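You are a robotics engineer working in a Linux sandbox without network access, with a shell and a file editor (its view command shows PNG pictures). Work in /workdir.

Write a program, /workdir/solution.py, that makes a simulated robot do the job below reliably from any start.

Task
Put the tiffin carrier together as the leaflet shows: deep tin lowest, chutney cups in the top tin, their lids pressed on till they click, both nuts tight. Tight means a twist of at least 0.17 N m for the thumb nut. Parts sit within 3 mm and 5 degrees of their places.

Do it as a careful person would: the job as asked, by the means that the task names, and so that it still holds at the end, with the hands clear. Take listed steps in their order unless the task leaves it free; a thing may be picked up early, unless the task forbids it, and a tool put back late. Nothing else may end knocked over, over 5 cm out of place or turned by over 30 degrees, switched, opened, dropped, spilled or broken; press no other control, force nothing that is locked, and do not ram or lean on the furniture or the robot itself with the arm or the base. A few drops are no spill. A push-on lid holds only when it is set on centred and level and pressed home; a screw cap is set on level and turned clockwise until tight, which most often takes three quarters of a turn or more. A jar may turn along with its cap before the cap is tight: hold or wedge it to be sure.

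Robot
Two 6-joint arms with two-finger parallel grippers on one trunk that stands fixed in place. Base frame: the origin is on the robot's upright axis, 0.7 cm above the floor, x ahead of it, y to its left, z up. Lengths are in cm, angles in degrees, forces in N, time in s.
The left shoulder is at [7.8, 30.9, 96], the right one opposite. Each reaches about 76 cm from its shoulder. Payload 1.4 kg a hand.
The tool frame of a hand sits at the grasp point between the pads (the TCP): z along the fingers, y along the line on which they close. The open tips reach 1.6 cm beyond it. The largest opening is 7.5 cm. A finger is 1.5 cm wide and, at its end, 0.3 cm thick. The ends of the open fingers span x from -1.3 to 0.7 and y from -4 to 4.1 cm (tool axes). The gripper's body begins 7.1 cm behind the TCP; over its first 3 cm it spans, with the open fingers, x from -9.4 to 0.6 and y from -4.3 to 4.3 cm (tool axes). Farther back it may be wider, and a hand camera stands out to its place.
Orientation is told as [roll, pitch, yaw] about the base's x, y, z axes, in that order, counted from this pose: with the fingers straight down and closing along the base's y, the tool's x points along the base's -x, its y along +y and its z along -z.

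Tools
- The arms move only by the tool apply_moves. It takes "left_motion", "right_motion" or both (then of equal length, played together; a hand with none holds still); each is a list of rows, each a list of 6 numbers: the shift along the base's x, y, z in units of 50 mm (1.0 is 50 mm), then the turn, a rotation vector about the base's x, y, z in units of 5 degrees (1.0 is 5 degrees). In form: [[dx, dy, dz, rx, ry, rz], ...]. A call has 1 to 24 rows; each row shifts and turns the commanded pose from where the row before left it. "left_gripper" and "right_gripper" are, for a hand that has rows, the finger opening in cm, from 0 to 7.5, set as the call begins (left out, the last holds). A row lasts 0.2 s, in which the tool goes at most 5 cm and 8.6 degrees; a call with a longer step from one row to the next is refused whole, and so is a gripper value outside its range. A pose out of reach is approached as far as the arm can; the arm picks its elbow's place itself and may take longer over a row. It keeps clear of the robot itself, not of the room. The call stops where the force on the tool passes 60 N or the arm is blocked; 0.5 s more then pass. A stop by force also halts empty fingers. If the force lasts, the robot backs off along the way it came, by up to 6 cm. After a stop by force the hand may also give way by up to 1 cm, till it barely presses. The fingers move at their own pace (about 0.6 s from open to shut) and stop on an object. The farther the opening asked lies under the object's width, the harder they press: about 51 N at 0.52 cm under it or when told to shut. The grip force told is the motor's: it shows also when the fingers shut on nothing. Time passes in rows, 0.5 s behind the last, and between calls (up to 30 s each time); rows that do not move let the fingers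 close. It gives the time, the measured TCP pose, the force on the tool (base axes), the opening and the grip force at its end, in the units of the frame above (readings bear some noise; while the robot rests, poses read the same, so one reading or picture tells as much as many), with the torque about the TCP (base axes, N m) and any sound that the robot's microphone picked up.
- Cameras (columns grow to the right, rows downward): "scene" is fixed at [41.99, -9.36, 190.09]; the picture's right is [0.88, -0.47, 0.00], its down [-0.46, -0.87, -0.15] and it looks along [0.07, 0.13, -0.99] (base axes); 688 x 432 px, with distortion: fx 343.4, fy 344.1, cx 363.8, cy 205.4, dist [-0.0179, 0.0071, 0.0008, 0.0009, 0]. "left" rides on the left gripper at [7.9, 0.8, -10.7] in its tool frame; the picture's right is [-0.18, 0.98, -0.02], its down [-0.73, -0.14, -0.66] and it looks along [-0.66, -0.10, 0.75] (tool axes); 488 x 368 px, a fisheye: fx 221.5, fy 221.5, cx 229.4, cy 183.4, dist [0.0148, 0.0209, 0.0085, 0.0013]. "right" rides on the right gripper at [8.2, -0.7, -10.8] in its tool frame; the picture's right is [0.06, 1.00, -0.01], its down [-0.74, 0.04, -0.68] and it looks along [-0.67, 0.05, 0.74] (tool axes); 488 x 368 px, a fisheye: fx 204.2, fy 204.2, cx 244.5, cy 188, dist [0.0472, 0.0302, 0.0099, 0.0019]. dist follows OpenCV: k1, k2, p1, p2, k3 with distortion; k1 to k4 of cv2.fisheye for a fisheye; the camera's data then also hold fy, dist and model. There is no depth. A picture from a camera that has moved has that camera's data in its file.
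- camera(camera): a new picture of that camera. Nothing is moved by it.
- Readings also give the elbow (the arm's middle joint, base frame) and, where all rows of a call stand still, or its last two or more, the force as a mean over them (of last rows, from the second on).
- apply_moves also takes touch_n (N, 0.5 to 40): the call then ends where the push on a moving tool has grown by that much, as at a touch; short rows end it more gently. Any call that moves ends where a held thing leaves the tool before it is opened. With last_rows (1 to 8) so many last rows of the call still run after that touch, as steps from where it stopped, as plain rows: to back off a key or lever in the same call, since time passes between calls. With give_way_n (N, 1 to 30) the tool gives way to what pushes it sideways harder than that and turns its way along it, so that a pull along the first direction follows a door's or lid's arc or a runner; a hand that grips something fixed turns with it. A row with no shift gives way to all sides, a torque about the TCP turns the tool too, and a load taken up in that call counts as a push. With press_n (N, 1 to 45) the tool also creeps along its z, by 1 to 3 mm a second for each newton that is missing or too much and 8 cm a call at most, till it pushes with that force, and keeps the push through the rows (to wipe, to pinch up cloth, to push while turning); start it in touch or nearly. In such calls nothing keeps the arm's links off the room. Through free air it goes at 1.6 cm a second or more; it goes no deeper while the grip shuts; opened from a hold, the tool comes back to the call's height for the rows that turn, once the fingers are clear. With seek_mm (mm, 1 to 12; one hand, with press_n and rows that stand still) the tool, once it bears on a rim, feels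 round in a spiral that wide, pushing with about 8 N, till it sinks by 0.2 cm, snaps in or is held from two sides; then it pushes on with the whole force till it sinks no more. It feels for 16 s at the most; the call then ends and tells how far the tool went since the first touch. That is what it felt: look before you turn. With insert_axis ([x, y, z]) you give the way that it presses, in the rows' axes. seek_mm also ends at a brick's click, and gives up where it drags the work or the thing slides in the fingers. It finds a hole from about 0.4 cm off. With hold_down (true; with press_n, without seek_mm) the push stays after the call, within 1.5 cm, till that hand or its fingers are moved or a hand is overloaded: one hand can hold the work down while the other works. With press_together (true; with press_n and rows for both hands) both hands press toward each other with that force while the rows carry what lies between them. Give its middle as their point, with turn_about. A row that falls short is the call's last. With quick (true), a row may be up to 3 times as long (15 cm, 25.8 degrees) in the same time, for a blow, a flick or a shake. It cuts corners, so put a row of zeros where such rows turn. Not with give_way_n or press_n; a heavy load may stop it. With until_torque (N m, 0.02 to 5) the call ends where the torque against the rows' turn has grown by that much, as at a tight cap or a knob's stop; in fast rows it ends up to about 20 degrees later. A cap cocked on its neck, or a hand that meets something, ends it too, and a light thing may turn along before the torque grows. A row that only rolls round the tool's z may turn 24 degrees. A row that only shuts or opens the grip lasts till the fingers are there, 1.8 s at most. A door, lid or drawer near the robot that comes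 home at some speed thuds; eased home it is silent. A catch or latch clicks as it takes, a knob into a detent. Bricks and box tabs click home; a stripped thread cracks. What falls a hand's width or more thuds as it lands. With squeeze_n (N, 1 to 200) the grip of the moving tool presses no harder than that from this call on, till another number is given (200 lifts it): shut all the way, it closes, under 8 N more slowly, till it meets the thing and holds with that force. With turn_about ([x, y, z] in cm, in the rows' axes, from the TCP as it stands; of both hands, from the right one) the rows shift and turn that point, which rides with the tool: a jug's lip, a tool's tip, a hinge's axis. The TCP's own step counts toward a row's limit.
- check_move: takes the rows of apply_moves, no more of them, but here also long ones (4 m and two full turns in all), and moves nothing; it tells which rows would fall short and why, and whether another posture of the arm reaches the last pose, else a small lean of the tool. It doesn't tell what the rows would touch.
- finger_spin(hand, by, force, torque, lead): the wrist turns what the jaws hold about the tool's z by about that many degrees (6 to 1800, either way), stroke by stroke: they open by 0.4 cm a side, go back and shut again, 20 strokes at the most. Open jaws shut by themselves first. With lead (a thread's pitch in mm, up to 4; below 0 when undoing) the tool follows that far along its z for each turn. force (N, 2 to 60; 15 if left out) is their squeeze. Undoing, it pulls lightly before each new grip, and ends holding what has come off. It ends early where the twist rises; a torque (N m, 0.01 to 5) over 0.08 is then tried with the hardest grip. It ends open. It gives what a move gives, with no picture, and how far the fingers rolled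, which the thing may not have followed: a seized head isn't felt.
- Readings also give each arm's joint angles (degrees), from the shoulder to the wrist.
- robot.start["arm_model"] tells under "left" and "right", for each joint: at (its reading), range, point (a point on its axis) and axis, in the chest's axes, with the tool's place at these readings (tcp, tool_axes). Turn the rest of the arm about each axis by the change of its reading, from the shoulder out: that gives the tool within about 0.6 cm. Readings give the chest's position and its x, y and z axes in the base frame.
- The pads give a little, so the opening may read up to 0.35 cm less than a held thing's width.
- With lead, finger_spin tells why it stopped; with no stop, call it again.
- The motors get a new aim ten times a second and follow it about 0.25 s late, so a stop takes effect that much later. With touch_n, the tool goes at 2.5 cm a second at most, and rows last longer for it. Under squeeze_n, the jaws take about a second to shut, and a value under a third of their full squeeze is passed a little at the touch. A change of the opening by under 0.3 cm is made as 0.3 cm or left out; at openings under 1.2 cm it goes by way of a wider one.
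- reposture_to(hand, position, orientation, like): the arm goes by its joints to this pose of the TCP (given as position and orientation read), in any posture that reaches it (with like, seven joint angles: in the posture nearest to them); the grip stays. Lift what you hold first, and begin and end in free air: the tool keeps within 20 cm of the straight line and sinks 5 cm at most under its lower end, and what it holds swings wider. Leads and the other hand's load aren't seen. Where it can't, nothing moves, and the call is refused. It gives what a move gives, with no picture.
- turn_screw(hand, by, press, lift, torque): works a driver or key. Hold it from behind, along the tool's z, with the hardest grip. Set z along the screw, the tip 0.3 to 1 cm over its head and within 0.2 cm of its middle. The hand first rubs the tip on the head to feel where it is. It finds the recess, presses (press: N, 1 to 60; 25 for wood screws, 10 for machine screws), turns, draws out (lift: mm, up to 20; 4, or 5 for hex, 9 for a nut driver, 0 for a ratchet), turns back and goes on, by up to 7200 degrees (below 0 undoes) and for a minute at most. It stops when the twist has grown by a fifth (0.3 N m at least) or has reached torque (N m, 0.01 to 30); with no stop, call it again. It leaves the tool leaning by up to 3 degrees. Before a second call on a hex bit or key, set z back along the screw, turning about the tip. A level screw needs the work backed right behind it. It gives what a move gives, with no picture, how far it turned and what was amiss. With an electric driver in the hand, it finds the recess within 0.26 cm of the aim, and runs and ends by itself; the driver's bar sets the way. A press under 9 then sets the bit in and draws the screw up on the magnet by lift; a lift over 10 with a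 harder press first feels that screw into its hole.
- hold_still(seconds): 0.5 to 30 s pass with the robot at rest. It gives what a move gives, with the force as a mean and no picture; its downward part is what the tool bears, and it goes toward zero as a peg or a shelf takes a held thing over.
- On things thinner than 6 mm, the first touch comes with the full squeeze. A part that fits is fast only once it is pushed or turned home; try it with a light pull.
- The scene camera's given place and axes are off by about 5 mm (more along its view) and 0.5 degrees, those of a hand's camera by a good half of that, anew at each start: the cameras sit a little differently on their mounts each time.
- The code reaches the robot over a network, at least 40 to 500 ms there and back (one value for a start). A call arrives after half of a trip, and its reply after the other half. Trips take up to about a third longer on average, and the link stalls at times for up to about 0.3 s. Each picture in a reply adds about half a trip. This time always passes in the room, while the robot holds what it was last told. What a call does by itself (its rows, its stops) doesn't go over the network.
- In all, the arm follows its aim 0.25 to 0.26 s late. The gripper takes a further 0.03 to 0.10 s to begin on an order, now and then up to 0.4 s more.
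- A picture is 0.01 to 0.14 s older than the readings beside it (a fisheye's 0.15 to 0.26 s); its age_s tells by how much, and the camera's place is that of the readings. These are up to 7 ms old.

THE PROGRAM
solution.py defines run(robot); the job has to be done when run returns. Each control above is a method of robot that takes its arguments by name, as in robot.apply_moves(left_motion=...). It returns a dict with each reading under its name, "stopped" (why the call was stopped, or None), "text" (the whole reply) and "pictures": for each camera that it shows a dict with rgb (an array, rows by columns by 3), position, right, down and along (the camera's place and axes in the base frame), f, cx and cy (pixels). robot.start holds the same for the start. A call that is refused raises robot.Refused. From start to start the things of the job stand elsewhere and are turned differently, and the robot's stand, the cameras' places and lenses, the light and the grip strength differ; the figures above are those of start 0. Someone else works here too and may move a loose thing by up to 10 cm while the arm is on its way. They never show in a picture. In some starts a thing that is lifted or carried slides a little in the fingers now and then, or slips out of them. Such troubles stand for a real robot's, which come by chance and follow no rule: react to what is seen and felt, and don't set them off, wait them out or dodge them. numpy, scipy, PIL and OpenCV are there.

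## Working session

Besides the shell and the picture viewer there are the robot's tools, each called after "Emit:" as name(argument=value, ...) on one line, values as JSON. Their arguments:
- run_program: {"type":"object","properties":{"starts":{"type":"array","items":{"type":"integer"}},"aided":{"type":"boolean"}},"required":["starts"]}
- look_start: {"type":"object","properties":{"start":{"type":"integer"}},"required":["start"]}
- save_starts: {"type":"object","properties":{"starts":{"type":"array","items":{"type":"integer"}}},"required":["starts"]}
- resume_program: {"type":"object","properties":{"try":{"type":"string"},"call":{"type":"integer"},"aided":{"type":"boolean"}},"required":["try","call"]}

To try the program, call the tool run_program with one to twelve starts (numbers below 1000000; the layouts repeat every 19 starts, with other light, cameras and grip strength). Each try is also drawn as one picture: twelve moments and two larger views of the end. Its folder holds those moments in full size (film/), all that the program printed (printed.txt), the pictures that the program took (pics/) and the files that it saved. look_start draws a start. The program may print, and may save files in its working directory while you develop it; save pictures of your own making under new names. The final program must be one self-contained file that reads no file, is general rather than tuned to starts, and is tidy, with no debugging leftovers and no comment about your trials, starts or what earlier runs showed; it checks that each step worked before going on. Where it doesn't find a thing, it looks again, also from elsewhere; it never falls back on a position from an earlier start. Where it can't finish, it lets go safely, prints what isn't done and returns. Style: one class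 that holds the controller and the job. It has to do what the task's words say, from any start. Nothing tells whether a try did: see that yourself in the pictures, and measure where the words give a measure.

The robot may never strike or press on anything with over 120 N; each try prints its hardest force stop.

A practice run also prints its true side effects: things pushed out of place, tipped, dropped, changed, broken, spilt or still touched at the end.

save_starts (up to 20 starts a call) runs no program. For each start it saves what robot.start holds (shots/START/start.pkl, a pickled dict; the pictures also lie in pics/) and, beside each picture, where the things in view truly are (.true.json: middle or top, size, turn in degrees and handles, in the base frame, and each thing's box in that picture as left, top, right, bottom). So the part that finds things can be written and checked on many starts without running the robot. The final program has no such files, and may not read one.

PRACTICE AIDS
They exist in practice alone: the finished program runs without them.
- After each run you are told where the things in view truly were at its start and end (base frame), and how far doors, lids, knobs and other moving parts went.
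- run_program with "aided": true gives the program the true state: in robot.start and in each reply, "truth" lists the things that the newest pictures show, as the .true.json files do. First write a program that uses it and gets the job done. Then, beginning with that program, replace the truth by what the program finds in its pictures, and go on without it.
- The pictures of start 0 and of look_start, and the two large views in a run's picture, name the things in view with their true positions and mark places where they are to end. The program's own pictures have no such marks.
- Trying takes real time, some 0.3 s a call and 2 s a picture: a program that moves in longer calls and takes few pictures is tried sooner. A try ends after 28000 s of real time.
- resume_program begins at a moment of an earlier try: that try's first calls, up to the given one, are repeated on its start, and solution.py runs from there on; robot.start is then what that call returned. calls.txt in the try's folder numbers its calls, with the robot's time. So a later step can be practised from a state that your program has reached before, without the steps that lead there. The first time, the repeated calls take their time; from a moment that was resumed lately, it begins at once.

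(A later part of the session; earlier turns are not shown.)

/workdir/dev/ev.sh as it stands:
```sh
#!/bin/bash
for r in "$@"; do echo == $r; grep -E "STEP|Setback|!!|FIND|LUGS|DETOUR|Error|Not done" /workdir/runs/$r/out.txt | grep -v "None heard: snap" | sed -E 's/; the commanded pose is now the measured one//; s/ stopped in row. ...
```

Emit:
run_program(starts=[113,114,115,116,117,118,121,126,128,130,131], aided=true)

```text
start 113: the program ran to its end; ended at 2544 s after 1827 calls; force stops 0; side effects: none; picture: runs/036_start113/film.png
truly, at the start (base frame, cm): tiffin frame middle [51.6, 7.5, 81.6], turned -89.0 degrees; deep tiffin tin middle [45.1, 25.4, 77.1], turned 123.0 degrees; shallow tiffin tin middle [47.5, 41.2, 76.2], turned 171.0 degrees; top tiffin tin middle [61.9, 24.2, 76.8], turned -54.0 degrees; tiffin lid middle [62.3, 40.9, 75.5], turned 120.0 degrees; tiffin handle middle [55.9, -19.5, 76.8], turned 71.0 degrees; chutney cup middle [31.4, -22.8, 75.6], turned 2.0 degrees; chutney cup middle [32.4, -31.2, 75.0], turned -120.0 degrees; chutney cup middle [45.3, -33.5, 75.0], turned -50.0 degrees; cup lid middle [49.2, -10.2, 74.7], turned -145.0 degrees; cup lid middle [44.1, -15.6, 74.7], turned 38.0 degrees; cup lid middle [34.4, -11.9, 74.7], turned 144.0 degrees; thumb nut middle [34.1, 2.0, 74.1], turned 144.0 degrees; thumb nut middle [71.6, -21.5, 74.1], turned -14.0 degrees; tin board middle [55.5, 32.9, 73.9], turned -99.0 degrees; cup board middle [46.5, -15.1, 73.9], turned -100.0 degrees
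truly, at the end (base frame, cm): tiffin frame middle [43.9, 8.1, 81.6], turned -80.0 degrees; deep tiffin tin middle [43.8, 8.2, 77.3], turned 100.0 degrees; shallow tiffin tin middle [43.9, 8.2, 81.7], turned 100.0 degrees; top tiffin tin middle [43.8, 7.9, 86.0], turned -81.0 degrees; tiffin lid middle [43.9, 8.4, 89.3], turned 100.0 degrees; tiffin handle middle [65.1, 11.1, 74.7], turned -92.0 degrees; thumb nut middle [45.1, -14.8, 75.6], turned 3.0 degrees; thumb nut middle [42.7, 15.1, 89.8], turned 133.0 degrees
s [] t=2530
[1827] CHECKPOINT 16
Not done: right nut, tightening the left nut, tightening the right nut, the last check
[1827] real 3165 s, cpu 284 s

start 114: the program ran to its end; ended at 2915 s after 2221 calls; force stops 0; side effects: none; picture: runs/036_start114/film.png
truly, at the start (base frame, cm): tiffin frame middle [59.6, -3.3, 81.5], turned -103.0 degrees; deep tiffin tin middle [52.1, 32.5, 76.9], turned -72.0 degrees; shallow tiffin tin middle [53.7, 17.7, 76.1], turned -2.0 degrees; top tiffin tin middle [69.4, 14.0, 76.7], turned -49.0 degrees; tiffin lid middle [71.3, 32.0, 75.4], turned 124.0 degrees; tiffin handle middle [66.0, -29.2, 76.6], turned 89.0 degrees; chutney cup middle [48.9, -29.3, 75.7], turned 32.0 degrees; chutney cup middle [41.0, -32.8, 74.9], turned 67.0 degrees; chutney cup middle [48.3, -3.1, 74.9], turned -180.0 degrees; cup lid middle [50.8, -18.9, 74.6], turned 63.0 degrees; cup lid middle [55.4, -27.7, 74.6], turned -107.0 degrees; cup lid middle [50.3, -35.1, 74.6], turned 90.0 degrees; thumb nut middle [42.4, -10.8, 74.0], turned -60.0 degrees; thumb nut middle [54.2, -43.8, 74.0], turned -149.0 degrees; cup board middle [57.9, -26.2, 73.7], turned -94.0 degrees; tin board middle [61.9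, 22.7, 73.7], turned -94.0 degrees
truly, at the end (base frame, cm): tiffin frame middle [51.1, -4.0, 81.5], turned -102.0 degrees; deep tiffin tin middle [51.2, -3.9, 77.1], turned -102.0 degrees; shallow tiffin tin middle [51.2, -3.9, 81.5], turned -102.0 degrees; top tiffin tin middle [51.2, -4.0, 85.6], turned -102.0 degrees; tiffin lid middle [51.2, -4.1, 88.9], turned 78.0 degrees; tiffin handle middle [51.2, -4.1, 91.0], turned 78.0 degrees; thumb nut middle [49.7, -10.9, 89.4], turned -57.0 degrees; thumb nut middle [52.6, 2.9, 89.5], turned 95.0 degrees
truly, parts that move: brown carton back wall turns from 90 (shut) to 0 (open) degrees: 178 at the start, 178 to 178 on the way, 178 at the end
 0.1
[2219] CHECKPOINT 18
[2219] STEP 19 empty_hands [] t=2910
[2221] CHECKPOINT 19
The tiffin carrier is put together.
[2221] real 6311 s, cpu 139 s

start 115: the program ran to its end; ended at 2742 s after 2428 calls; force stops 0; side effects: none; picture: runs/036_start115/film.png
truly, at the start (base frame, cm): tiffin frame middle [59.0, -10.8, 81.7], turned -91.0 degrees; deep tiffin tin middle [52.9, 6.2, 77.3], turned 41.0 degrees; shallow tiffin tin middle [55.2, 23.2, 76.4], turned 164.0 degrees; top tiffin tin middle [69.1, 5.9, 77.0], turned -54.0 degrees; tiffin lid middle [74.4, 24.2, 75.7], turned 174.0 degrees; tiffin handle middle [45.9, -35.9, 76.9], turned -71.0 degrees; chutney cup middle [68.9, -47.7, 75.2], turned 124.0 degrees; chutney cup middle [43.8, -18.1, 75.2], turned 96.0 degrees; chutney cup middle [40.6, -29.7, 75.6], turned 105.0 degrees; cup lid middle [43.7, -10.7, 74.0], turned -135.0 degrees; cup lid middle [53.6, -30.5, 74.9], turned -15.0 degrees; cup lid middle [36.6, -40.6, 74.0], turned 179.0 degrees; thumb nut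 middle [52.8, -39.8, 75.1], turned 148.0 degrees; thumb nut middle [57.5, -28.1, 75.1], turned -51.0 degrees; cup board middle [54.5, -33.3, 74.0], turned -99.0 degrees; tin board middle [62.4, 15.1, 74.0], turned -99.0 degrees
truly, at the end (base frame, cm): tiffin frame middle [49.6, -11.8, 81.7], turned -110.0 degrees; deep tiffin tin middle [49.7, -11.7, 77.4], turned 70.0 degrees; shallow tiffin tin middle [49.6, -11.7, 81.8], turned 70.0 degrees; top tiffin tin middle [49.6, -11.7, 85.8], turned -110.0 degrees; tiffin lid middle [49.7, -11.7, 89.0], turned 71.0 degrees; tiffin handle middle [49.8, -11.7, 91.1], turned 70.0 degrees; thumb nut middle [52.0, -5.2, 89.6], turned -42.0 degrees; thumb nut middle [47.3, -18.3, 89.6], turned -114.0 degrees; cup board middle [54.5, -33.3, 74.0], turned -99.0 degrees
truly, parts that move: brown carton right bottom flap turns from 90 (shut) to 0 (open) degrees: -0 at the start, -0 to -0 on the way, -0 at the end; brown carton back wall turns from 90 (shut) to 0 (open) degrees: 178 at the start, 178 to 178 on the way, 178 at the end; brown carton back bottom flap turns from 90 (shut) to 0 (open) degrees: 0 at the start, 0 to 0 on the way, 0 at the end
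 0.2
[2426] CHECKPOINT 18
[2426] STEP 19 empty_hands [] t=2737
[2428] CHECKPOINT 19
The tiffin carrier is put together.
[2428] real 6431 s, cpu 194 s

start 116: the program ran to its end; ended at 2771 s after 2252 calls; force stops 0; side effects: none; picture: runs/036_start116/film.png
truly, at the start (base frame, cm): tiffin frame middle [48.5, -3.9, 82.1], turned -106.0 degrees; deep tiffin tin middle [45.0, 34.0, 77.4], turned 138.0 degrees; shallow tiffin tin middle [43.4, 12.7, 76.5], turned -38.0 degrees; top tiffin tin middle [61.0, 12.0, 77.1], turned -52.0 degrees; tiffin lid middle [60.6, 28.0, 75.8], turned -50.0 degrees; tiffin handle middle [57.4, -28.3, 77.1], turned 81.0 degrees; chutney cup middle [34.1, -33.3, 76.1], turned 169.0 degrees; chutney cup middle [37.8, -17.8, 76.1], turned 15.0 degrees; chutney cup middle [35.6, -4.2, 75.4], turned -35.0 degrees; cup lid middle [49.9, -21.7, 75.0], turned -66.0 degrees; cup lid middle [47.3, -27.6, 75.0], turned 152.0 degrees; cup lid middle [42.9, -39.6, 74.7], turned 69.0 degrees; thumb nut middle [32.0, -44.0, 74.4], turned 172.0 degrees; thumb nut middle [33.2, -25.1, 74.5], turned -139.0 degrees; cup board middle [47.7, -27.9, 74.1], turned -97.0 degrees; tin board middle [54.4, 20.6, 74.1], turned -97.0 degrees
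truly, at the end (base frame, cm): tiffin frame middle [42.6, -6.0, 82.1], turned -100.0 degrees; deep tiffin tin middle [42.7, -6.0, 77.7], turned 80.0 degrees; shallow tiffin tin middle [42.6, -5.9, 82.2], turned -100.0 degrees; top tiffin tin middle [42.6, -6.0, 86.4], turned -100.0 degrees; tiffin lid middle [42.6, -6.0, 89.8], turned -100.0 degrees; tiffin handle middle [42.7, -6.0, 91.9], turned 80.0 degrees; thumb nut middle [43.9, 1.1, 90.4], turned -134.0 degrees; thumb nut middle [41.4, -13.2, 90.3], turned -39.0 degrees; cup board middle [47.7, -27.9, 74.1], turned -98.0 degrees
truly, parts that move: brown carton back bottom flap turns from 90 (shut) to 0 (open) degrees: 0 at the start, 0 to 0 on the way, 0 at the end
 0.2
[2250] CHECKPOINT 18
[2250] STEP 19 empty_hands [] t=2766
[2252] CHECKPOINT 19
The tiffin carrier is put together.
[2252] real 5585 s, cpu 161 s

start 117: the program ran to its end; ended at 3432 s after 2187 calls; force stops 0; side effects: none; picture: runs/036_start117/film.png
truly, at the start (base frame, cm): tiffin frame middle [52.5, 3.6, 81.6], turned -75.0 degrees; deep tiffin tin middle [42.5, 24.5, 77.3], turned 19.0 degrees; shallow tiffin tin middle [58.5, 44.6, 76.4], turned -5.0 degrees; top tiffin tin middle [57.2, 26.1, 77.0], turned -36.0 degrees; tiffin lid middle [36.4, 39.3, 75.7], turned 154.0 degrees; tiffin handle middle [66.8, -15.7, 76.9], turned 104.0 degrees; chutney cup middle [70.5, -29.0, 75.2], turned 10.0 degrees; chutney cup middle [60.4, -8.4, 76.0], turned 175.0 degrees; chutney cup middle [57.0, -32.9, 75.2], turned -165.0 degrees; cup lid middle [40.6, -8.5, 74.1], turned -172.0 degrees; cup lid middle [55.8, -19.2, 74.9], turned 21.0 degrees; cup lid middle [50.0, -12.2, 74.9], turned 109.0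 degrees; thumb nut middle [51.0, -30.1, 74.5], turned -151.0 degrees; thumb nut middle [43.1, -1.9, 74.3], turned 6.0 degrees; cup board middle [59.1, -17.3, 74.1], turned -79.0 degrees; tin board middle [48.2, 32.7, 74.1], turned -81.0 degrees
truly, at the end (base frame, cm): tiffin frame middle [47.4, 0.4, 81.6], turned -92.0 degrees; deep tiffin tin middle [47.4, 0.5, 77.4], turned -92.0 degrees; shallow tiffin tin middle [47.4, 0.4, 81.7], turned -92.0 degrees; top tiffin tin middle [47.4, 0.4, 85.7], turned -92.0 degrees; tiffin lid middle [47.4, 0.4, 88.8], turned 88.0 degrees; tiffin handle middle [47.5, 0.4, 90.9], turned 87.0 degrees; thumb nut middle [47.2, -6.5, 89.4], turned -20.0 degrees; thumb nut middle [47.7, 7.2, 89.4], turned 175.0 degrees; tin board middle [48.2, 32.7, 74.1], turned -81.0 degrees
truly, parts that move: brown carton back bottom flap turns from 90 (shut) to 0 (open) degrees: 0 at the start, 0 to 0 on the way, 0 at the end
 0.3
[2185] CHECKPOINT 18
[2185] STEP 19 empty_hands [] t=3426
[2187] CHECKPOINT 19
The tiffin carrier is put together.
[2187] real 7170 s, cpu 173 s

start 118: the program ran to its end; ended at 3427 s after 2549 calls; force stops 0; side effects: none; picture: runs/036_start118/film.png
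truly, at the start (base frame, cm): tiffin frame middle [48.8, -5.3, 81.9], turned -118.0 degrees; deep tiffin tin middle [42.3, 38.6, 77.5], turned 100.0 degrees; shallow tiffin tin middle [54.7, 21.3, 76.7], turned -39.0 degrees; top tiffin tin middle [41.9, 19.0, 77.3], turned 99.0 degrees; tiffin lid middle [67.5, 40.3, 75.7], turned 73.0 degrees; tiffin handle middle [59.7, -35.2, 77.2], turned -93.0 degrees; chutney cup middle [39.0, 3.6, 75.6], turned -124.0 degrees; chutney cup middle [43.2, -22.0, 76.3], turned -152.0 degrees; chutney cup middle [34.6, -5.7, 75.6], turned 100.0 degrees; cup lid middle [34.6, -16.0, 74.5], turned 165.0 degrees; cup lid middle [48.9, -26.9, 75.3], turned -1.0 degrees; cup lid middle [44.3, -37.4, 75.3], turned 66.0 degrees; thumb nut middle [60.5, -18.7, 75.5], turned 107.0 degrees; thumb nut middle [36.4, -38.5, 75.1], turned -39.0 degrees; cup board middle [49.9, -28.0, 74.4], turned -95.0 degrees; tin board middle [50.2, 28.2, 74.4], turned -95.0 degrees
truly, at the end (base frame, cm): tiffin frame middle [43.9, -5.7, 81.9], turned -100.0 degrees; deep tiffin tin middle [43.9, -5.7, 77.7], turned -100.0 degrees; shallow tiffin tin middle [43.9, -5.6, 82.0], turned -100.0 degrees; top tiffin tin middle [44.0, -5.6, 85.9], turned -101.0 degrees; tiffin lid middle [43.9, -5.6, 89.0], turned 80.0 degrees; tiffin handle middle [44.0, -5.7, 91.1], turned -100.0 degrees; thumb nut middle [45.2, 0.9, 89.6], turned -159.0 degrees; thumb nut middle [42.7, -12.4, 89.6], turned 145.0 degrees; tin board middle [50.2, 28.2, 74.4], turned -95.0 degrees; cup board middle [50.0, -27.9, 74.4], turned -95.0 degrees
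turn a nut
[2542] STEP 18 empty_hands [] t=3410
[2549] CHECKPOINT 18
Not done: tightening the right nut, the last check
[2549] real 6600 s, cpu 228 s

start 121: the program ran to its end; ended at 2591 s after 2241 calls; force stops 0; side effects: none; picture: runs/036_start121/film.png
truly, at the start (base frame, cm): tiffin frame middle [55.0, -11.6, 82.0], turned -119.0 degrees; deep tiffin tin middle [50.1, 8.8, 77.5], turned 134.0 degrees; shallow tiffin tin middle [71.0, 22.1, 76.6], turned -38.0 degrees; top tiffin tin middle [66.4, 3.9, 77.2], turned -63.0 degrees; tiffin lid middle [54.1, 26.8, 75.9], turned -54.0 degrees; tiffin handle middle [57.7, -39.5, 77.1], turned 82.0 degrees; chutney cup middle [41.2, -16.0, 75.4], turned -119.0 degrees; chutney cup middle [32.5, -23.2, 75.4], turned -139.0 degrees; chutney cup middle [33.2, -40.1, 76.1], turned 33.0 degrees; cup lid middle [54.7, -29.4, 75.0], turned 6.0 degrees; cup lid middle [47.3, -33.2, 75.0], turned -68.0 degrees; cup lid middle [44.4, -9.0, 74.2], turned -34.0 degrees; thumb nut middle [45.0, -44.7, 75.3], turned 56.0 degrees; thumb nut middle [42.2, -55.1, 74.5], turned 53.0 degrees; cup board middle [48.3, -35.1, 74.2], turned -104.0 degrees
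truly, at the end (base frame, cm): tiffin frame middle [46.8, -8.4, 82.0], turned -108.0 degrees; deep tiffin tin middle [46.8, -8.3, 77.6], turned 71.0 degrees; shallow tiffin tin middle [46.7, -8.4, 82.1], turned -109.0 degrees; top tiffin tin middle [46.8, -8.3, 86.2], turned -109.0 degrees; tiffin lid middle [46.9, -8.4, 89.5], turned -108.0 degrees; tiffin handle middle [46.9, -8.4, 91.6], turned 71.0 degrees; thumb nut middle [44.6, -15.1, 90.1], turned -85.0 degrees; thumb nut middle [49.1, -1.6, 90.1], turned 47.0 degrees; cup board middle [48.4, -35.1, 74.2], turned -104.0 degrees
 0.3
[2239] CHECKPOINT 18
[2239] STEP 19 empty_hands [] t=2586
[2241] CHECKPOINT 19
The tiffin carrier is put together.
[2241] real 6090 s, cpu 152 s

start 126: the program ran to its end; ended at 1538 s after 1195 calls; force stops 0; side effects: none; picture: runs/036_start126/film.png
truly, at the start (base frame, cm): tiffin frame middle [59.7, 4.0, 81.7], turned -81.0 degrees; deep tiffin tin middle [54.5, 20.6, 77.2], turned -123.0 degrees; shallow tiffin tin middle [53.4, 34.4, 76.4], turned 167.0 degrees; top tiffin tin middle [68.4, 19.8, 77.0], turned -51.0 degrees; tiffin lid middle [70.0, 34.4, 75.7], turned -51.0 degrees; tiffin handle middle [66.3, -23.1, 77.0], turned 82.0 degrees; chutney cup middle [38.6, -20.2, 75.2], turned 49.0 degrees; chutney cup middle [50.2, -30.2, 76.1], turned 61.0 degrees; chutney cup middle [41.4, -9.8, 75.2], turned 81.0 degrees; cup lid middle [48.6, 4.0, 74.1], turned -79.0 degrees; cup lid middle [52.7, -18.6, 75.0], turned -36.0 degrees; cup lid middle [40.2, -29.0, 74.6], turned -66.0 degrees; thumb nut middle [53.3, -33.7, 74.6], turned -25.0 degrees; thumb nut middle [61.7, -17.3, 75.2], turned 136.0 degrees; cup board middle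 [56.2, -20.8, 74.1], turned -96.0 degrees; tin board middle [61.9, 27.9, 74.1], turned -96.0 degrees
truly, at the end (base frame, cm): tiffin frame middle [50.0, 1.0, 81.7], turned -88.0 degrees; deep tiffin tin middle [49.9, 1.0, 77.4], turned 92.0 degrees; shallow tiffin tin middle [50.0, 1.0, 81.7], turned 92.0 degrees; top tiffin tin middle [49.9, 1.0, 85.8], turned -88.0 degrees; tiffin lid middle [70.0, 34.4, 75.7], turned -51.0 degrees; tiffin handle middle [66.3, -23.1, 77.0], turned 82.0 degrees; chutney cup middle [38.6, -20.2, 75.2], turned 49.0 degrees; chutney cup middle [46.9, 1.0, 85.5], turned 53.0 degrees; chutney cup middle [46.7, -16.5, 76.1], turned 151.0 degrees; cup lid middle [54.6, -13.3, 75.0], turned -94.0 degrees; cup lid middle [52.7, -18.6, 75.0], turned -36.0 degrees; cup lid middle [40.2, -29.0, 74.6], turned -66.0 degrees; thumb nut middle [53.3, -33.7, 74.6], turned -25.0 degrees; thumb nut middle [61.7, -17.3, 75.2], turned 136.0 degrees
truly, parts that move: brown carton back bottom flap turns from 90 (shut) to 0 (open) degrees: 0 at the start, 0 to 0 on the way, 0 at the end
id of cup 3, tiffin lid, handle, left nut, right nut, tightening the left nut, tightening the right nut, the last check
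[1195] real 1923 s, cpu 302 s

start 128: the program ran to its end; ended at 2557 s after 2168 calls; force stops 0; side effects: none; picture: runs/036_start128/film.png
truly, at the start (base frame, cm): tiffin frame middle [52.7, -3.6, 81.5], turned -72.0 degrees; deep tiffin tin middle [43.9, 16.4, 77.0], turned 116.0 degrees; shallow tiffin tin middle [45.9, 31.6, 76.2], turned 55.0 degrees; top tiffin tin middle [61.5, 14.4, 76.7], turned -50.0 degrees; tiffin lid middle [64.5, 28.4, 75.5], turned -58.0 degrees; tiffin handle middle [55.0, -27.3, 76.6], turned 66.0 degrees; chutney cup middle [33.5, -16.8, 75.4], turned 92.0 degrees; chutney cup middle [46.0, -17.8, 75.7], turned 38.0 degrees; chutney cup middle [29.2, -30.2, 75.0], turned -103.0 degrees; cup lid middle [37.7, -8.6, 73.9], turned -56.0 degrees; cup lid middle [41.4, -25.8, 74.6], turned 40.0 degrees; cup lid middle [45.6, -43.0, 73.9], turned -43.0 degrees; thumb nut middle [51.2, -21.1, 74.9], turned -16.0 degrees; thumb nut middle [30.8, -42.6, 74.1], turned -45.0 degrees; cup board middle [46.2, -27.0, 73.8], turned -99.0 degrees; tin board middle [54.2, 23.0, 73.8], turned -95.0 degrees
truly, at the end (base frame, cm): tiffin frame middle [43.5, -5.4, 81.5], turned -99.0 degrees; deep tiffin tin middle [43.4, -5.4, 77.2], turned 81.0 degrees; shallow tiffin tin middle [43.5, -5.4, 81.6], turned -99.0 degrees; top tiffin tin middle [43.5, -5.4, 85.6], turned -99.0 degrees; tiffin lid middle [43.5, -5.4, 88.9], turned -100.0 degrees; tiffin handle middle [43.5, -5.3, 90.9], turned 80.0 degrees; thumb nut middle [44.6, 1.5, 89.4], turned 148.0 degrees; thumb nut middle [42.3, -12.3, 89.4], turned 33.0 degrees; cup board middle [46.2, -27.0, 73.8], turned -99.0 degrees
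 0.1
[2166] CHECKPOINT 18
[2166] STEP 19 empty_hands [] t=2553
[2168] CHECKPOINT 19
The tiffin carrier is put together.
[2168] real 5094 s, cpu 157 s

start 130: the program ran to its end; ended at 2864 s after 2308 calls; force stops 0; side effects: none; picture: runs/036_start130/film.png
truly, at the start (base frame, cm): tiffin frame middle [52.1, 15.7, 81.1], turned -86.0 degrees; deep tiffin tin middle [42.9, 33.0, 76.7], turned -147.0 degrees; shallow tiffin tin middle [41.0, 56.4, 75.8], turned -31.0 degrees; top tiffin tin middle [58.1, 35.9, 76.4], turned -40.0 degrees; tiffin lid middle [60.2, 60.0, 74.9], turned -170.0 degrees; tiffin handle middle [61.6, -5.3, 76.3], turned 106.0 degrees; chutney cup middle [49.6, -15.2, 75.4], turned 4.0 degrees; chutney cup middle [54.7, -25.6, 74.6], turned 161.0 degrees; chutney cup middle [40.2, -5.0, 75.4], turned 47.0 degrees; cup lid middle [54.9, 2.9, 74.3], turned -158.0 degrees; cup lid middle [49.2, -6.4, 74.3], turned 147.0 degrees; cup lid middle [38.1, 10.5, 73.5], turned -148.0 degrees; thumb nut middle [46.9, -21.2, 73.8], turned -3.0 degrees; thumb nut middle [63.6, -17.8, 73.8], turned -157.0 degrees; tin board middle [49.6, 43.0, 73.5], turned -85.0 degrees; cup board middle [53.7, -5.9, 73.5], turned -85.0 degrees
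truly, at the end (base frame, cm): tiffin frame middle [43.8, 12.3, 81.1], turned -77.0 degrees; shallow tiffin tin middle [43.8, 12.4, 81.2], turned -77.0 degrees; top tiffin tin middle [43.8, 12.4, 85.2], turned -77.0 degrees; tiffin lid middle [43.9, 12.2, 88.4], turned 103.0 degrees; tiffin handle middle [43.9, 12.2, 90.4], turned 103.0 degrees; thumb nut middle [42.3, 19.0, 89.0], turned 127.0 degrees; thumb nut middle [45.4, 5.5, 88.9], turned 111.0 degrees; tin board middle [49.6, 43.0, 73.5], turned -85.0 degrees
truly, parts that move: brown carton back bottom flap turns from 90 (shut) to 0 (open) degrees: 0 at the start, 0 to 0 on the way, 0 at the end
 0.1
[2306] CHECKPOINT 18
[2306] STEP 19 empty_hands [] t=2858
[2308] CHECKPOINT 19
The tiffin carrier is put together.
[2308] real 6574 s, cpu 175 s

start 131: the program ran to its end; ended at 3187 s after 2195 calls; force stops 0; side effects: none; picture: runs/036_start131/film.png
truly, at the start (base frame, cm): tiffin frame middle [60.0, 0.5, 82.4], turned -79.0 degrees; deep tiffin tin middle [44.5, 20.0, 78.2], turned 14.0 degrees; shallow tiffin tin middle [44.8, 35.5, 77.4], turned 178.0 degrees; top tiffin tin middle [62.9, 18.8, 78.0], turned -44.0 degrees; tiffin lid middle [60.6, 35.1, 76.7], turned 133.0 degrees; tiffin handle middle [63.3, -19.9, 77.8], turned 75.0 degrees; chutney cup middle [48.9, -15.0, 76.9], turned -99.0 degrees; chutney cup middle [39.3, -23.6, 76.2], turned -19.0 degrees; chutney cup middle [44.7, -34.3, 76.2], turned -55.0 degrees; cup lid middle [41.4, -3.7, 75.1], turned 61.0 degrees; cup lid middle [54.6, -22.3, 75.8], turned -58.0 degrees; cup lid middle [43.7, -11.4, 75.6], turned 132.0 degrees; thumb nut middle [50.9, -43.6, 75.3], turned -174.0 degrees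; thumb nut middle [58.2, -12.9, 76.1], turned 9.0 degrees; cup board middle [55.7, -21.6, 75.1], turned -88.0 degrees; tin board middle [54.6, 26.7, 75.1], turned -89.0 degrees
truly, at the end (base frame, cm): tiffin frame middle [48.4, -3.2, 82.4], turned -99.0 degrees; deep tiffin tin middle [48.4, -3.2, 78.3], turned -100.0 degrees; shallow tiffin tin middle [48.4, -3.2, 82.5], turned 80.0 degrees; top tiffin tin middle [48.4, -3.2, 86.4], turned -99.0 degrees; tiffin lid middle [48.4, -3.2, 89.5], turned 81.0 degrees; tiffin handle middle [48.4, -3.2, 91.5], turned 81.0 degrees; thumb nut middle [49.4, 3.4, 90.0], turned -33.0 degrees; thumb nut middle [47.3, -9.8, 90.0], turned 13.0 degrees
truly, parts that move: brown carton back wall turns from 90 (shut) to 0 (open) degrees: 178 at the start, 178 to 178 on the way, 178 at the end
 0.2
[2193] CHECKPOINT 18
[2193] STEP 19 empty_hands [] t=3181
[2195] CHECKPOINT 19
The tiffin carrier is put together.
[2195] real 6265 s, cpu 150 s
```

```bash
cd /workdir/dev; bash ev.sh $(cd ../runs; ls -d 036*) | cut -c1-700
```

```text
== 036_start113
[1136] STEP 14 start_nut ['left', 4.0] t=1404
Setback: the fingers missed the nut
[1208] FIND AGAIN nut
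Setback: the fingers do not get down around the nut
[1526]  !! stopped in row 1 (left hand): the held thing left the tool stopped in row 1 (left hand): the held t
Setback: stopped in row 1 (left hand): the held thing left the tool
[1527]  !! stopped in row 1 (left hand): the held thing left the tool stopped in row 1 (left hand): the held t
Setback: stopped in row 1 (left hand): the held thing left the tool
[1648] STEP 15 start_nut ['right', inf] t=2215
      6 Setback: no hand can take the nut to its place
== 036_start114
[475] STEP 6 put_cup [2] t=556
[490] FIND AGAIN cup
== 036_start115
[1887] STEP 16 tighten_nut ['left'] t=2082
Setback: a nut is off its rod
[2134]  !! stopped in row 1 (left hand): the held thing left the tool stopped in row 1 (left hand): the held t
Setback: stopped in row 1 (left hand): the held thing left the tool
[2143] DETOUR 2.5 False 4s
Setback: a nut is off its rod
== 036_start116
[39] STEP 2 place_frame [] t=71
[98] FIND AGAIN cup
[828] STEP 9 close_cup [2] t=923
[834] FIND AGAIN cup lid
== 036_start117
== 036_start118
[1385] STEP 15 start_nut ['right', inf] t=1768
Setback: the fingers do not get down around the nut
[1486] FIND AGAIN nut
[2154] STEP 17 tighten_nut ['right'] t=2839
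      2 Setback: a nut is off its rod
Setback: the nut is not to be seen on the carrier
      3 Setback: there is no room to turn a nut
== 036_start121
[37] STEP 2 place_frame [] t=62
[52] FIND AGAIN cup lid
[1820] STEP 16 tighten_nut ['left'] t=2079
[2006]  !! stopped in row 1 (left hand): the held thing left the tool stopped in row 1 (left hand): the held t
Setback: stopped in row 1 (left hand): the held thing left the tool
== 036_start126
[136] STEP 3 thread ['deep tin'] t=176
[165]  !! stopped in row 5 (left hand): the held thing left the tool stopped in row 5 (left hand): the held th
Setback: stopped in row 5 (left hand): the held thing left the tool
[509] STEP 6 put_cup [2] t=568
Setback: the cup is not to be seen on the carrier
      4 Setback: the cup cannot be stood up
Setback: the cup does not go into its place
== 036_start128
[37] STEP 2 place_frame [] t=74
[106] FIND AGAIN cup
== 036_start130
[424] STEP 6 put_cup [2] t=484
[446] FIND AGAIN cup
== 036_start131
[447] STEP 5 thread ['top tin'] t=596
[452] FIND AGAIN top tin
```

```bash
cd /workdir; cat src/j_screw.py src/i_press.py
```

```text
    # ------------------------------------------------------------ turning the nuts

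    def plan_stroke(self, arm, nut, screens):
        """The tool's poses along the widest clockwise stroke, in the frame's axes and counted from the nut."""
        centre, obstacles = self.where(nut)[:3, 3], self.obstacles([nut])
        tip = centre + (self.scale * HEIGHT['nut'] - 0.85) * UP
        points, best, best_worth = self.surface(arm, NUT_OPENING), [], -math.inf
        shanks = points[points[:, 2] < 0]  # these must not brush the handle, which would jump off the other rod
        for tilt in TILTS:
            stroke = []
            for azimuth in bearing(centre - arm.foot) + np.arange(90, -91, -STROKE_STEP):
                tool = tip_pose(tip, azimuth, tilt)
                free = (self.spare(arm, tool) > 5 and self.clearance(carry(tool, shanks), obstacles, HANDLE_GAP) >= HANDLE_GAP
                        and self.clearance(carry(tool, points[::4]), screens, HAND_GAP) >= HAND_GAP)
                stroke = stroke + [inverse(self.nut_axes(nut)) @ tool] if free else []
                worth = min(len(stroke), 47) - tilt / 3
                if len(stroke) > 12 and worth > best_worth:
                    best, best_worth = stroke[-47:], worth
        if not best:
            raise Trouble('there is no room to turn a nut')
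        return best[1 - len(best) % 2:]

    def nut_axes(self, nut):
        return self.where(self.frame) @ pose(nut.local[:3, 3])

    def rod(self, arm, z):
        """A point of the rod on an arm's side, in the frame's axes."""
        return self.scale * np.array([math.copysign(SPAN, -arm.mirror * self.where(self.frame)[1, 0]), 0, z])

    def plan_hold(self, arm, screens):
        """The tool's pose, in the frame's axes, at a tin's lug on the arm's side and far from the screens."""
        frame, obstacles, best = self.where(self.frame), self.scenery(arm), None
        for tin, aside, tilt in itertools.product(TINS[:2], range(-24, 25, 6), (50, 57, 65, 75)):
            lug = carry(frame, self.rod(arm, STACK[tin] + MARKS[tin][0, 2] - 0.1))
            tool = hand_pose(lug, bearing(frame[:3, 3] - lug) + aside, tilt) @ pose([0.15, 0, -0.95])
            if min(self.spare(arm, tool), self.spare(arm, tool @ pose(-4 * UP))) > 5:
                points = carry(tool, self.surface(arm, LUG_OPENING))
                room = self.clearance(points, obstacles, 1)
                cost = (aside / 12) ** 2 + 0.3 / (room + 0.01) + np.mean([20 / (self.clearance(points, [each], 10) + 0.1)
                                                                          for each in screens])
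                if room > 0.03 and (best is None or cost < best[0]):
                    best = cost, inverse(frame) @ tool
        if best is None:
            raise Trouble('no hand can hold the carrier')
        return best[1]

    def hold_carrier(self, arm, screens):
        """Takes the carrier by a lug, and turns it square to the robot. If the other hand holds it, that one lets
        go only now: with one nut tight and the other loose, the carrier may creep over the table."""
        other, hold = self.other(arm), self.plan_hold(arm, screens)
        if other.way_back is None:
            self.clear_hands()
        self.park(arm)
        self.set_fingers(arm, LUG_OPENING)
        self.travel(arm, self.where(self.frame) @ hold @ pose(-4 * UP))
        arm.way_back = -4.5 * self.where(arm)[:3, 2]
        for back in (2.2, 1.0, 0.0):
            if back:
                self.check_carrier(self.look([arm]))
            self.home_in(arm, self.where(self.frame) @ hold @ pose(-back * UP))
        self.set_fingers(arm, 0, squeeze_n=200)
        if abs(arm.width - 2 * TIN.lug) > 0.45:
            raise Trouble('the fingers missed the lug')
        if other.way_back is not None:
            self.let_go(other)
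            self.park(other)
        frame = self.where(self.frame)
        askew = wrapped(bearing(frame[:3, 3]) - bearing(frame[:3, 1]), 180)
        if abs(askew) > 6:
            self.glide(arm, frame @ level([0, 0, 0], askew) @ inverse(frame) @ self.where(arm), 0.3)
            self.relax(arm)
            self.frame.local = self.frame.local @ level([0, 0, 0], 0.7 * askew)
        self.check_carrier(self.look([arm]))

    def let_go(self, arm):
        """Frees a hand that holds on to something fixed."""
        self.relax(arm)
        self.set_fingers(arm, min(7.5, arm.width + 1.0))
        self.draw_back(arm)

    def twist(self, arm, centre):
        """The torque that a nut at this place puts up against being screwed down."""
        return (arm.moment + np.cross(self.where(arm)[:3, 3] - centre, arm.force) / 100)[2]

    def feel_stroke(self, arm, nut, aims, centre):
        """Turns a nut step by step until it is tight. Returns how many of the aims that took."""
        twists, done = nut.twists, 0
        while not nut.fast and done < len(aims) - (1 if twists[-1] > SNUG else 7):
            steps = 1 if twists[-1] > SNUG else 3
            self.send(arm, aims[done + 1:done + steps + 1])
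            done += steps
            twists.append(self.twist(arm, centre))
            nut.fast = min(twists[-2:]) > TIGHT or sum(twists[-40:]) > 40 * SLIPPING
        return done

    def screw(self, arm, nut, turns):
        """Screws down a nut until it has made so many turns or is tight. The other hand takes and keeps hold of the carrier."""
        holder = self.other(arm)
        if nut.fast or nut.turned >= turns:
            return
        nut.twists = [0.0]
        self.hold_carrier(holder, [obstacle(self.nut_axes(nut) @ tool, hand_tubes(NUT_OPENING, arm.mount))
                                   for tool in self.plan_stroke(arm, nut, [])[::6]])
        stroke = self.plan_stroke(arm, nut, self.limbs(holder, 5))
        done = len(stroke) // 2
        self.set_fingers(arm, NUT_OPENING)
        self.travel(arm, self.within_reach(arm, shifted(self.nut_axes(nut) @ stroke[done], 3 * UP)))
        arm.way_back = 3 * UP
        views = self.look(self.arms)
        self.check_carrier(views)
        if not self.seated(nut, views):
            raise Trouble('a nut is off its rod')
        axes = home = self.nut_axes(nut)
        for height in (1.2, 0):
            self.home_in(arm, shifted(axes @ stroke[done], height * UP), 0.2)
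        for _ in range(60):
            self.aim_anew(arm)
            self.send(arm, [self.reading_for(arm, shifted(axes @ tool, 0.15 * UP)) for tool in stroke[:done + 1:2][::-1]])
            self.check_carrier(self.look([arm]))
            axes = self.nut_axes(nut)
            self.home_in(arm, axes @ stroke[0], 0.2)
            # Each stroke drags the carrier a little, so it also leads it back.
            homeward = np.linspace(0, 0.6, len(stroke))[:, None] * (home - axes)[:3, 3] * [1, 1, 0]
            aims = [self.reading_for(arm, shifted(axes @ tool, back - 0.1 * UP)) for tool, back in zip(stroke, homeward)]
            if nut.turned < FREE_TURNS:
                self.set_fingers(arm, 0, squeeze_n=20)
                self.send(arm, aims[2::2])
                done = len(aims) - 1
            else:
                self.set_fingers(arm, 0, squeeze_n=200)
                done = self.feel_stroke(arm, nut, aims, axes[:3, 3])
            if not self.grips(arm, nut):
                nut.fast = False
                raise Trouble('the fingers slipped off a nut')
            nut.turned += done * STROKE_STEP / 360
            sunk = np.clip(PITCH * done * STROKE_STEP / 360, 0, max(0.0, nut.local[2, 3] - self.scale * STACK['nut']))
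            nut.local = shifted(nut.local, -sunk * UP)
            if nut.fast or nut.turned >= turns:
                break
            self.relax(arm)
            self.set_fingers(arm, NUT_OPENING)
        else:
            raise Trouble('a nut does not get tight')
        self.loosen(nut, spreads(0, 0.15, 0, 0))
        self.relax(holder)
        self.let_go(arm)
        self.check_carrier(self.look(self.arms))

    # ------------------------------------------------------------ pressing the cups' lids on

    def plan_press(self, lid):
        """The arm, and its tool's pose on the lid, that press hardest for a given lead of the command."""
        top, obstacles = carry(self.where(lid), self.scale * HEIGHT[lid.kind] * UP), self.obstacles([lid])
        best = Record(cost=math.inf)
        for arm, aside, tilt in itertools.product(self.arms, range(-45, 46, 15), range(0, 55, 3)):
            tool = hand_pose(top, bearing(top - arm.foot) + aside, tilt)
            tool = tool @ pose([-min(FINGER_BACK, 0.1 + tilt / 15), 0, -FINGERTIP[2]])
            cost = 0.3 * self.ease(arm, tool, 0, obstacles, 1)
            if cost < best.cost:
                cost += strain(lead(arm, joint_angles(arm, tool)[0], -30 * UP, top)) * 8
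                if cost < best.cost:
                    best = Record(cost=cost, arm=arm, tool=shifted(tool, -self.where(lid)[:3, 3]))
        if best.cost == math.inf:
            raise Trouble('no hand reaches a cup lid to press it')
        return best.arm, best.tool

    def press(self, lid):
        """Presses a lid with shut fingertips, ever harder, until it clicks or the arm can do no more."""
        arm, offset = self.plan_press(lid)

        def above(height):
            return shifted(offset, self.where(lid)[:3, 3] + height * UP)

        self.park(self.other(arm))
        self.set_fingers(arm, 0, squeeze_n=200)
        hover = self.within_reach(arm, above(3), 4)
        self.travel(arm, hover)
        self.closing, arm.way_back = lid, (hover - above(-1))[:3, 3]
        self.check_carrier(self.look([arm]))
        self.lower(arm, above(0.2), 0.25, [FINGERTIP], 0.15)
        base, angles, aims = arm.reading, arm.angles, []
        try:
            for force in np.arange(2.5, 53, 2.5):
                aim = advanced(base, lead(arm, angles, -force * UP, carry(base, FINGERTIP)))
                slid = norm((carry(arm.reading, FINGERTIP) - carry(base, FINGERTIP))[:2])
                if lid.fast or strain(gap(arm.reading, aim)) > 1.1 or slid > 1.5:
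                    break
                aims.append(aim)
                self.send(arm, [aim], 1.0)
            self.send(arm, aims[::-1] + [base], 2.5)
        except Trouble:  # the jolt of a stiff lid going home stops the arm
            self.relax(arm)
        self.draw_back(arm)
        self.loosen(lid, spreads(0.05, 0.15, 1, 0))
```

```bash
cd /workdir/dev; cat lg.sh; cat tr.py; cat cl.py; bash lg.sh 036_start113 1085 1300 'follow \(top\|deep\|shal\|tiffin\|cup\)' | cut -c1-190
```

```text
#!/bin/bash
# lg.sh run_start from to [grep -v pattern]
awk -v a=$2 -v b=$3 '{ if (match($0,/^\[[0-9]+\]/)) n=substr($0,2,RLENGTH-2)+0; if (n>=a && n<=b) print }' /workdir/runs/$1/out.txt | grep -vE "${4:-zzzz}" | sed -E 's/ +/ /g; s/\[ /[/g; s/ \]/]/g' | cut -c1-170
import pickle,sys
L=pickle.load(open(f'/workdir/runs/{sys.argv[1]}/log.pkl','rb')); names=sys.argv[2].split(','); a=int(sys.argv[3]) if sys.argv[3:] else 0; b=int(sys.argv[4]) if sys.argv[4:] else 99999
last=None
for i,(n,kw,rep) in enumerate(L):
    if n=='camera' and a<=i<=b:
        o=' | '.join('%s %s y%d t%d'%(t['name'][-6:],t['centre'],t['yaw'],t['tilt']) for t in rep['truth'] if any(k in t['name'] for k in names) and t['centre'][2]>80)
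        if o!=last: print(i,o)
        last=o
import pickle,numpy as np,sys
np.set_printoptions(precision=1,suppress=True,linewidth=200)
L=pickle.load(open(f'/workdir/runs/{sys.argv[1]}/log.pkl','rb')); h=sys.argv[2]
for i in range(int(sys.argv[3]),int(sys.argv[4])+1):
    n,kw,r=L[i]
    if h+'_position' not in r: print(i,n,kw); continue
    m=[(k[0],len(v),(np.sum(v,0)*5).round(1).tolist()) for k,v in kw.items() if 'motion' in k]
    print(i,n[:5],*m,*[f'{k[:6]}={v:.1f}' for k,v in kw.items() if 'grip' in k],np.array(r[h+'_position']),np.array(r[h+'_orientation']),'F',np.array(r[h+'_ft_force']),r[h+'_width'], np.array(r[h+'_joint angles']).round(0) if sys.argv[5:] else '')
[1087] lower 0.19 of 0.00 in 5 calls miss [-0.1 -0.04] lag [0.18 -0.02 0.39]
[1088] shut 1.33 54.0
[1091] follow handle 0.74/114 moved [-0.09 -0.02 -0.05] [0.7 -0.2 0.1] 
[1097] follow handle 0.64/258 0.65/250 moved [-0.03 -0.04 0.04] [-0.3 0.1 0.3] 
[1097] follow frame 0.49/1330 0.50/1319 0.48/1302 moved [-0.02 -0. -0.] [-0. -0. 0.1] 
[1102] lower 0.05 of 0.00 in 5 calls miss [-0.03 -0.08 -0.03 -0.08] lag [0.24 -0.29 -0.64]
[1105] follow handle 0.61/265 0.62/239 moved [0.03 -0.02 0.01] [-0.2 -0.1 -0.2] 
[1105] follow frame 0.48/1351 0.47/1348 0.47/1341 moved [-0.01 0. -0.] [-0. -0. 0.] 
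[1124] lower 1.00 of 1.17 in 19 calls miss [0.02 0.11 0.05 0.11] lag [0.12 -0.22 0.72]
[1128] follow frame 0.47/1407 0.47/1355 0.46/1348 moved [0.02 -0.02 -0.] [-0. -0. -0.] 
[1128] follow handle 0.58/260 0.56/257 moved [-0.02 -0.02 0.02] [-0.1 0.2 0.2] 
[1128] seat error handle [0.08 0.14] z/s 14.94
[1128] handle true [43.9, 5.5, 91.1] 97.0 1 err [-0.77 -0.28 0.19] yaw 0.0 tilt 0.9
[1128] frame true [43.9, 5.4, 81.6] -83.0 0 err [-0.81 -0.19 0.23] yaw -0.1 tilt 0.1
[1135] follow frame 0.52/1408 0.52/1409 moved [-0. -0. -0.] [-0. -0. -0.] 
[1135] follow handle 0.60/349 0.60/349 moved [-0.01 0.01 -0.] [0. 0.1 -0.] 
[1135] seat error handle [0.13 0.07] z/s 14.92
[1135] handle true [44.0, 5.5, 91.1] 97.0 0 err [-0.82 -0.31 0.17] yaw 0.2 tilt 0.1
[1135] frame true [43.9, 5.4, 81.6] -83.0 0 err [-0.81 -0.2 0.23] yaw -0.1 tilt 0.1
[1135] seat error handle [0.13 0.07] z/s 14.92
[1135] handle true [44.0, 5.5, 91.1] 97.0 0 err [-0.82 -0.31 0.17] yaw 0.2 tilt 0.1
[1135] frame true [43.9, 5.4, 81.6] -83.0 0 err [-0.81 -0.2 0.23] yaw -0.1 tilt 0.1
[1136] CHECKPOINT 13
[1136] STEP 14 start_nut ['left', 4.0] t=1404
[1136] plan nut 12 left cost 1.9 tilt 25 0.3s
[1136] plan nut 13 right cost 3.1 tilt 43 0.1s
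[1141] follow nut 0.54/61 0.56/61 moved [-0.01 -0.01 -0.01] [0. -0.1 -0.] 
[1148] lower 0.03 of 0.00 in 7 calls miss [-0.11 0.1] lag [0.04 0.08 0.04]
[1150] follow nut 0.61/66 0.64/62 moved [0.02 0.05 0.02] [-0.1 -0.1 0.] 
[1156] lower 0.28 of 0.00 in 6 calls miss [-0.02 0.02] lag [-0. -0.03 -0.06]
[1161] lower 0.01 of 0.00 in 5 calls miss [-0.03 0.05] lag [0.12 -0.06 -0.19]
[1162] shut 0.0 41.7
Setback: the fingers missed the nut
[1203] follow frame 0.49/4404 0.48/4433 0.48/4424 moved [0.03 0.04 -0.] [-0. 0. -0.2] 
[1203] follow nut 0.01/145 0.03/119 moved [0. 0. 0.] [0. 0. 0.] FAILED
[1203] follow nut 0.73/168 moved [-0.02 0.05 -0.02] [-0.1 -0.2 -0.] 
[1203] try True [43.5 -15.] 0.47 ['0.49/98', '0.39/26'] slant 37 az 107
[1203] try False [43.75 -15.] 0.36 ['0.39/107', '0.41/26'] slant 10 az 119
[1203] try False [21. -58.] 0.30 ['0.30/49', '0.00/0'] slant 33 az 106
[1203] try False [65.25 17.25] 0.26 ['0.34/96', '0.32/47'] slant 54 az -9
[1203] try False [39. 21.25] 0.30 ['0.41/87', '0.00/0'] slant 38 az -12
[1203] discover nut [44.33 -15.77 75.18]
[1203] plan nut 12 left cost 2.3 tilt 30 0.6s
[1203] plan nut 13 right cost 3.4 tilt 49 0.1s
[1208] follow nut 0.21/55 0.23/54 0.28/57 0.29/55 moved [0. 0. 0.] [0. 0. 0.] FAILED
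[1208] FIND AGAIN nut
[1218] try True [43.25 -14.75] 0.33 ['0.38/86', '0.00/0'] slant 1 az -95
[1218] try False [44. -15.] 0.39 ['0.43/77', '0.00/0'] slant 26 az 109
[1218] try False [78.5 -52.5] 0.27 ['0.44/53', '0.00/0'] slant 18 az -80
[1218] discover nut False
[1251] follow frame 0.49/4401 0.49/4393 0.49/4396 moved [0.05 0.03 -0.01] [-0. 0. -0.1] 
[1251] follow nut 0.73/168 moved [-0.01 0. 0.] [0. -0.1 0.] 
[1251] try True [43.25 -14.75] 0.48 ['0.50/109', '0.43/26'] slant 32 az 118
[1251] try False [44. -15.] 0.48 ['0.50/101', '0.37/26'] slant 38 az 108
[1251] discover nut [44.43 -15.73 75.04]
[1251] nut true [45.1, -14.8, 75.6] 3.0 90 err [-0.79 -0.51 -0.01] yaw 3.6 tilt 37.6
[1251] plan nut 12 left cost 2.6 tilt 30 0.6s
[1251] plan nut 13 right cost 3.4 tilt 49 0.1s
[1256] follow nut 0.22/54 0.21/50 0.18/51 0.31/58 moved [0. 0. 0.] [0. 0. 0.] 
[1263] lower 0.12 of 0.00 in 7 calls miss [0.11 0.02] lag [-0.08 0.08 -0.08]
[1265] follow nut 0.17/60 0.21/58 0.27/70 0.27/69 moved [-0.65 0.42 -1.05] [-17.2 -1.6 -4.9] 
[1273] lower -2.01 of 0.00 in 8 calls miss [-1. 0.59] lag [-0.09 -0.61 0.82]
Setback: the fingers do not get down around the nut
```

```bash
cd /workdir/dev; sed -i "s/ and t\['centre'\]\[2\]>80)/ and t['centre'][2]>(float(sys.argv[5]) if sys.argv[5:] else 80))/" tr.py; python tr.py 036_start113 nut 0 1210 0 | awk 'NR<3 || 1' | tail -22 | cut -c1-150; python cl.py 036_start113 left 1150 1168
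```

```text
6 mb nut [34.1, 2.0, 74.1] y144 t0 | mb nut [71.6, -21.5, 74.1] y-14 t0
102 mb nut [33.9, 1.7, 77.4] y146 t0 | mb nut [71.6, -21.5, 74.1] y-14 t0
105 mb nut [44.5, -8.6, 78.8] y-19 t1 | mb nut [71.6, -21.5, 74.1] y-14 t0
123 mb nut [44.7, -8.6, 75.0] y-19 t0 | mb nut [71.6, -21.5, 74.1] y-14 t0
1171 mb nut [45.1, -14.8, 75.6] y3 t90 | mb nut [71.6, -21.5, 74.1] y-14 t0
1150 camera {'camera': 'left'}
1151 apply ('l', 1, [0.1, -0.0, -0.6, -0.0, 0.0, 0.0]) [44.4 -9.2 79.6] [ -0.4 -26.7 -13.6] F [-0.4  1.   0. ] 3.99 
1152 apply ('l', 1, [0.0, 0.0, -0.5, 0.0, 0.1, -0.0]) [44.3 -9.3 79. ] [ -0.3 -26.5 -13.8] F [-1.4  0.9 -0.3] 3.99 
1153 apply ('l', 1, [0.1, 0.1, -0.3, -0.0, -0.0, 0.1]) [44.4 -9.2 78.7] [ -0.3 -26.6 -13.7] F [-2.8  1.6  0.7] 3.99 
1154 apply ('l', 1, [0.0, 0.0, -0.2, -0.0, 0.0, 0.0]) [44.4 -9.2 78.5] [ -0.2 -26.5 -13.7] F [-1.6  0.5  0.4] 3.99 
1155 apply ('l', 1, [0.0, -0.0, -0.2, -0.1, 0.0, 0.0]) [44.4 -9.2 78.3] [ -0.2 -26.5 -13.7] F [-2.3  1.8 -0.4] 3.99 
1156 apply ('l', 1, [0.0, -0.0, -0.2, -0.1, 0.0, 0.0]) [44.4 -9.2 78. ] [ -0.1 -26.4 -13.8] F [-1.   1.5  0.2] 3.99 
1157 apply ('l', 1, [0.0, -0.0, -0.3, -0.1, -0.0, 0.0]) [44.6 -9.2 77.9] [ -0.2 -26.5 -13.7] F [-2.4  2.   1. ] 3.99 
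1158 apply ('l', 1, [-0.1, -0.0, -0.3, -0.1, 0.0, 0.0]) [44.6 -9.3 77.7] [ -0.4 -26.8 -13.7] F [-0.2 -2.   0.7] 3.99 
1159 apply ('l', 1, [-0.1, 0.0, 0.0, 0.0, 0.1, 0.0]) [44.4 -9.1 77.5] [ -0.2 -26.5 -13.8] F [ 0.7 -0.6 -0.4] 3.99 
1160 apply ('l', 1, [-0.0, -0.0, -0.2, -0.1, 0.0, 0.0]) [44.4 -9.3 77.4] [ -0.7 -26.5 -13.8] F [ 4.1 -4.3 -0.3] 3.99 
1161 apply ('l', 1, [0.0, 0.1, 0.0, 0.1, -0.0, 0.1]) [44.4 -9.1 77.1] [ -0.6 -26.4 -13.7] F [ 1.  -2.5  0.5] 3.99 
1162 apply ('l', 1, [0.0, 0.0, 0.0, 0.0, 0.0, 0.0]) left_g=0.0 [44.3 -9.1 77. ] [ -0.6 -26.2 -13.5] F [-1.4  0.4  0.1] 0.0 
1163 apply ('l', 1, [0.1, -0.0, -0.2, 0.0, 0.3, -0.1]) [44.4 -9.2 76.9] [ -0.6 -26.  -13.5] F [-3.7  3.7  1.1] 0.0 
1164 apply ('l', 1, [0.0, 0.0, 0.0, 0.0, 0.0, 0.0]) left_g=1.0 [44.4 -9.1 76.7] [ -0.6 -26.1 -13.5] F [ 0.4  0.2 -0.1] 1.01 
1165 apply ('l', 8, [0.0, 0.0, 4.0, 0.0, 0.0, 0.0]) [44.2 -9.  80. ] [ -0.2 -25.5 -13.8] F [-0.8 -0.5 -1.4] 1.01 
1166 apply ('r', 1, [0.0, 0.0, 0.0, 0.0, 0.0, 0.0]) right_=7.5 [44.2 -9.  80. ] [ -0.2 -25.5 -13.8] F [-1.1  0.2 -0.5] 1.01 
1167 apply ('l', 24, [-14.0, 56.9, 18.6, 1.5, 20.8, 47.5]) [30.6 48.  99.2] [ 4.3 -3.1 32.1] F [-1.6 -2.1 -2.1] 1.01 
1168 apply ('l', 3, [-7.8, 2.3, 0.4, -3.4, 1.5, 8.5]) [22.7 50.3 99.6] [ 2.5 -0.2 40.6] F [2.6 2.3 1.5] 1.01 
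```

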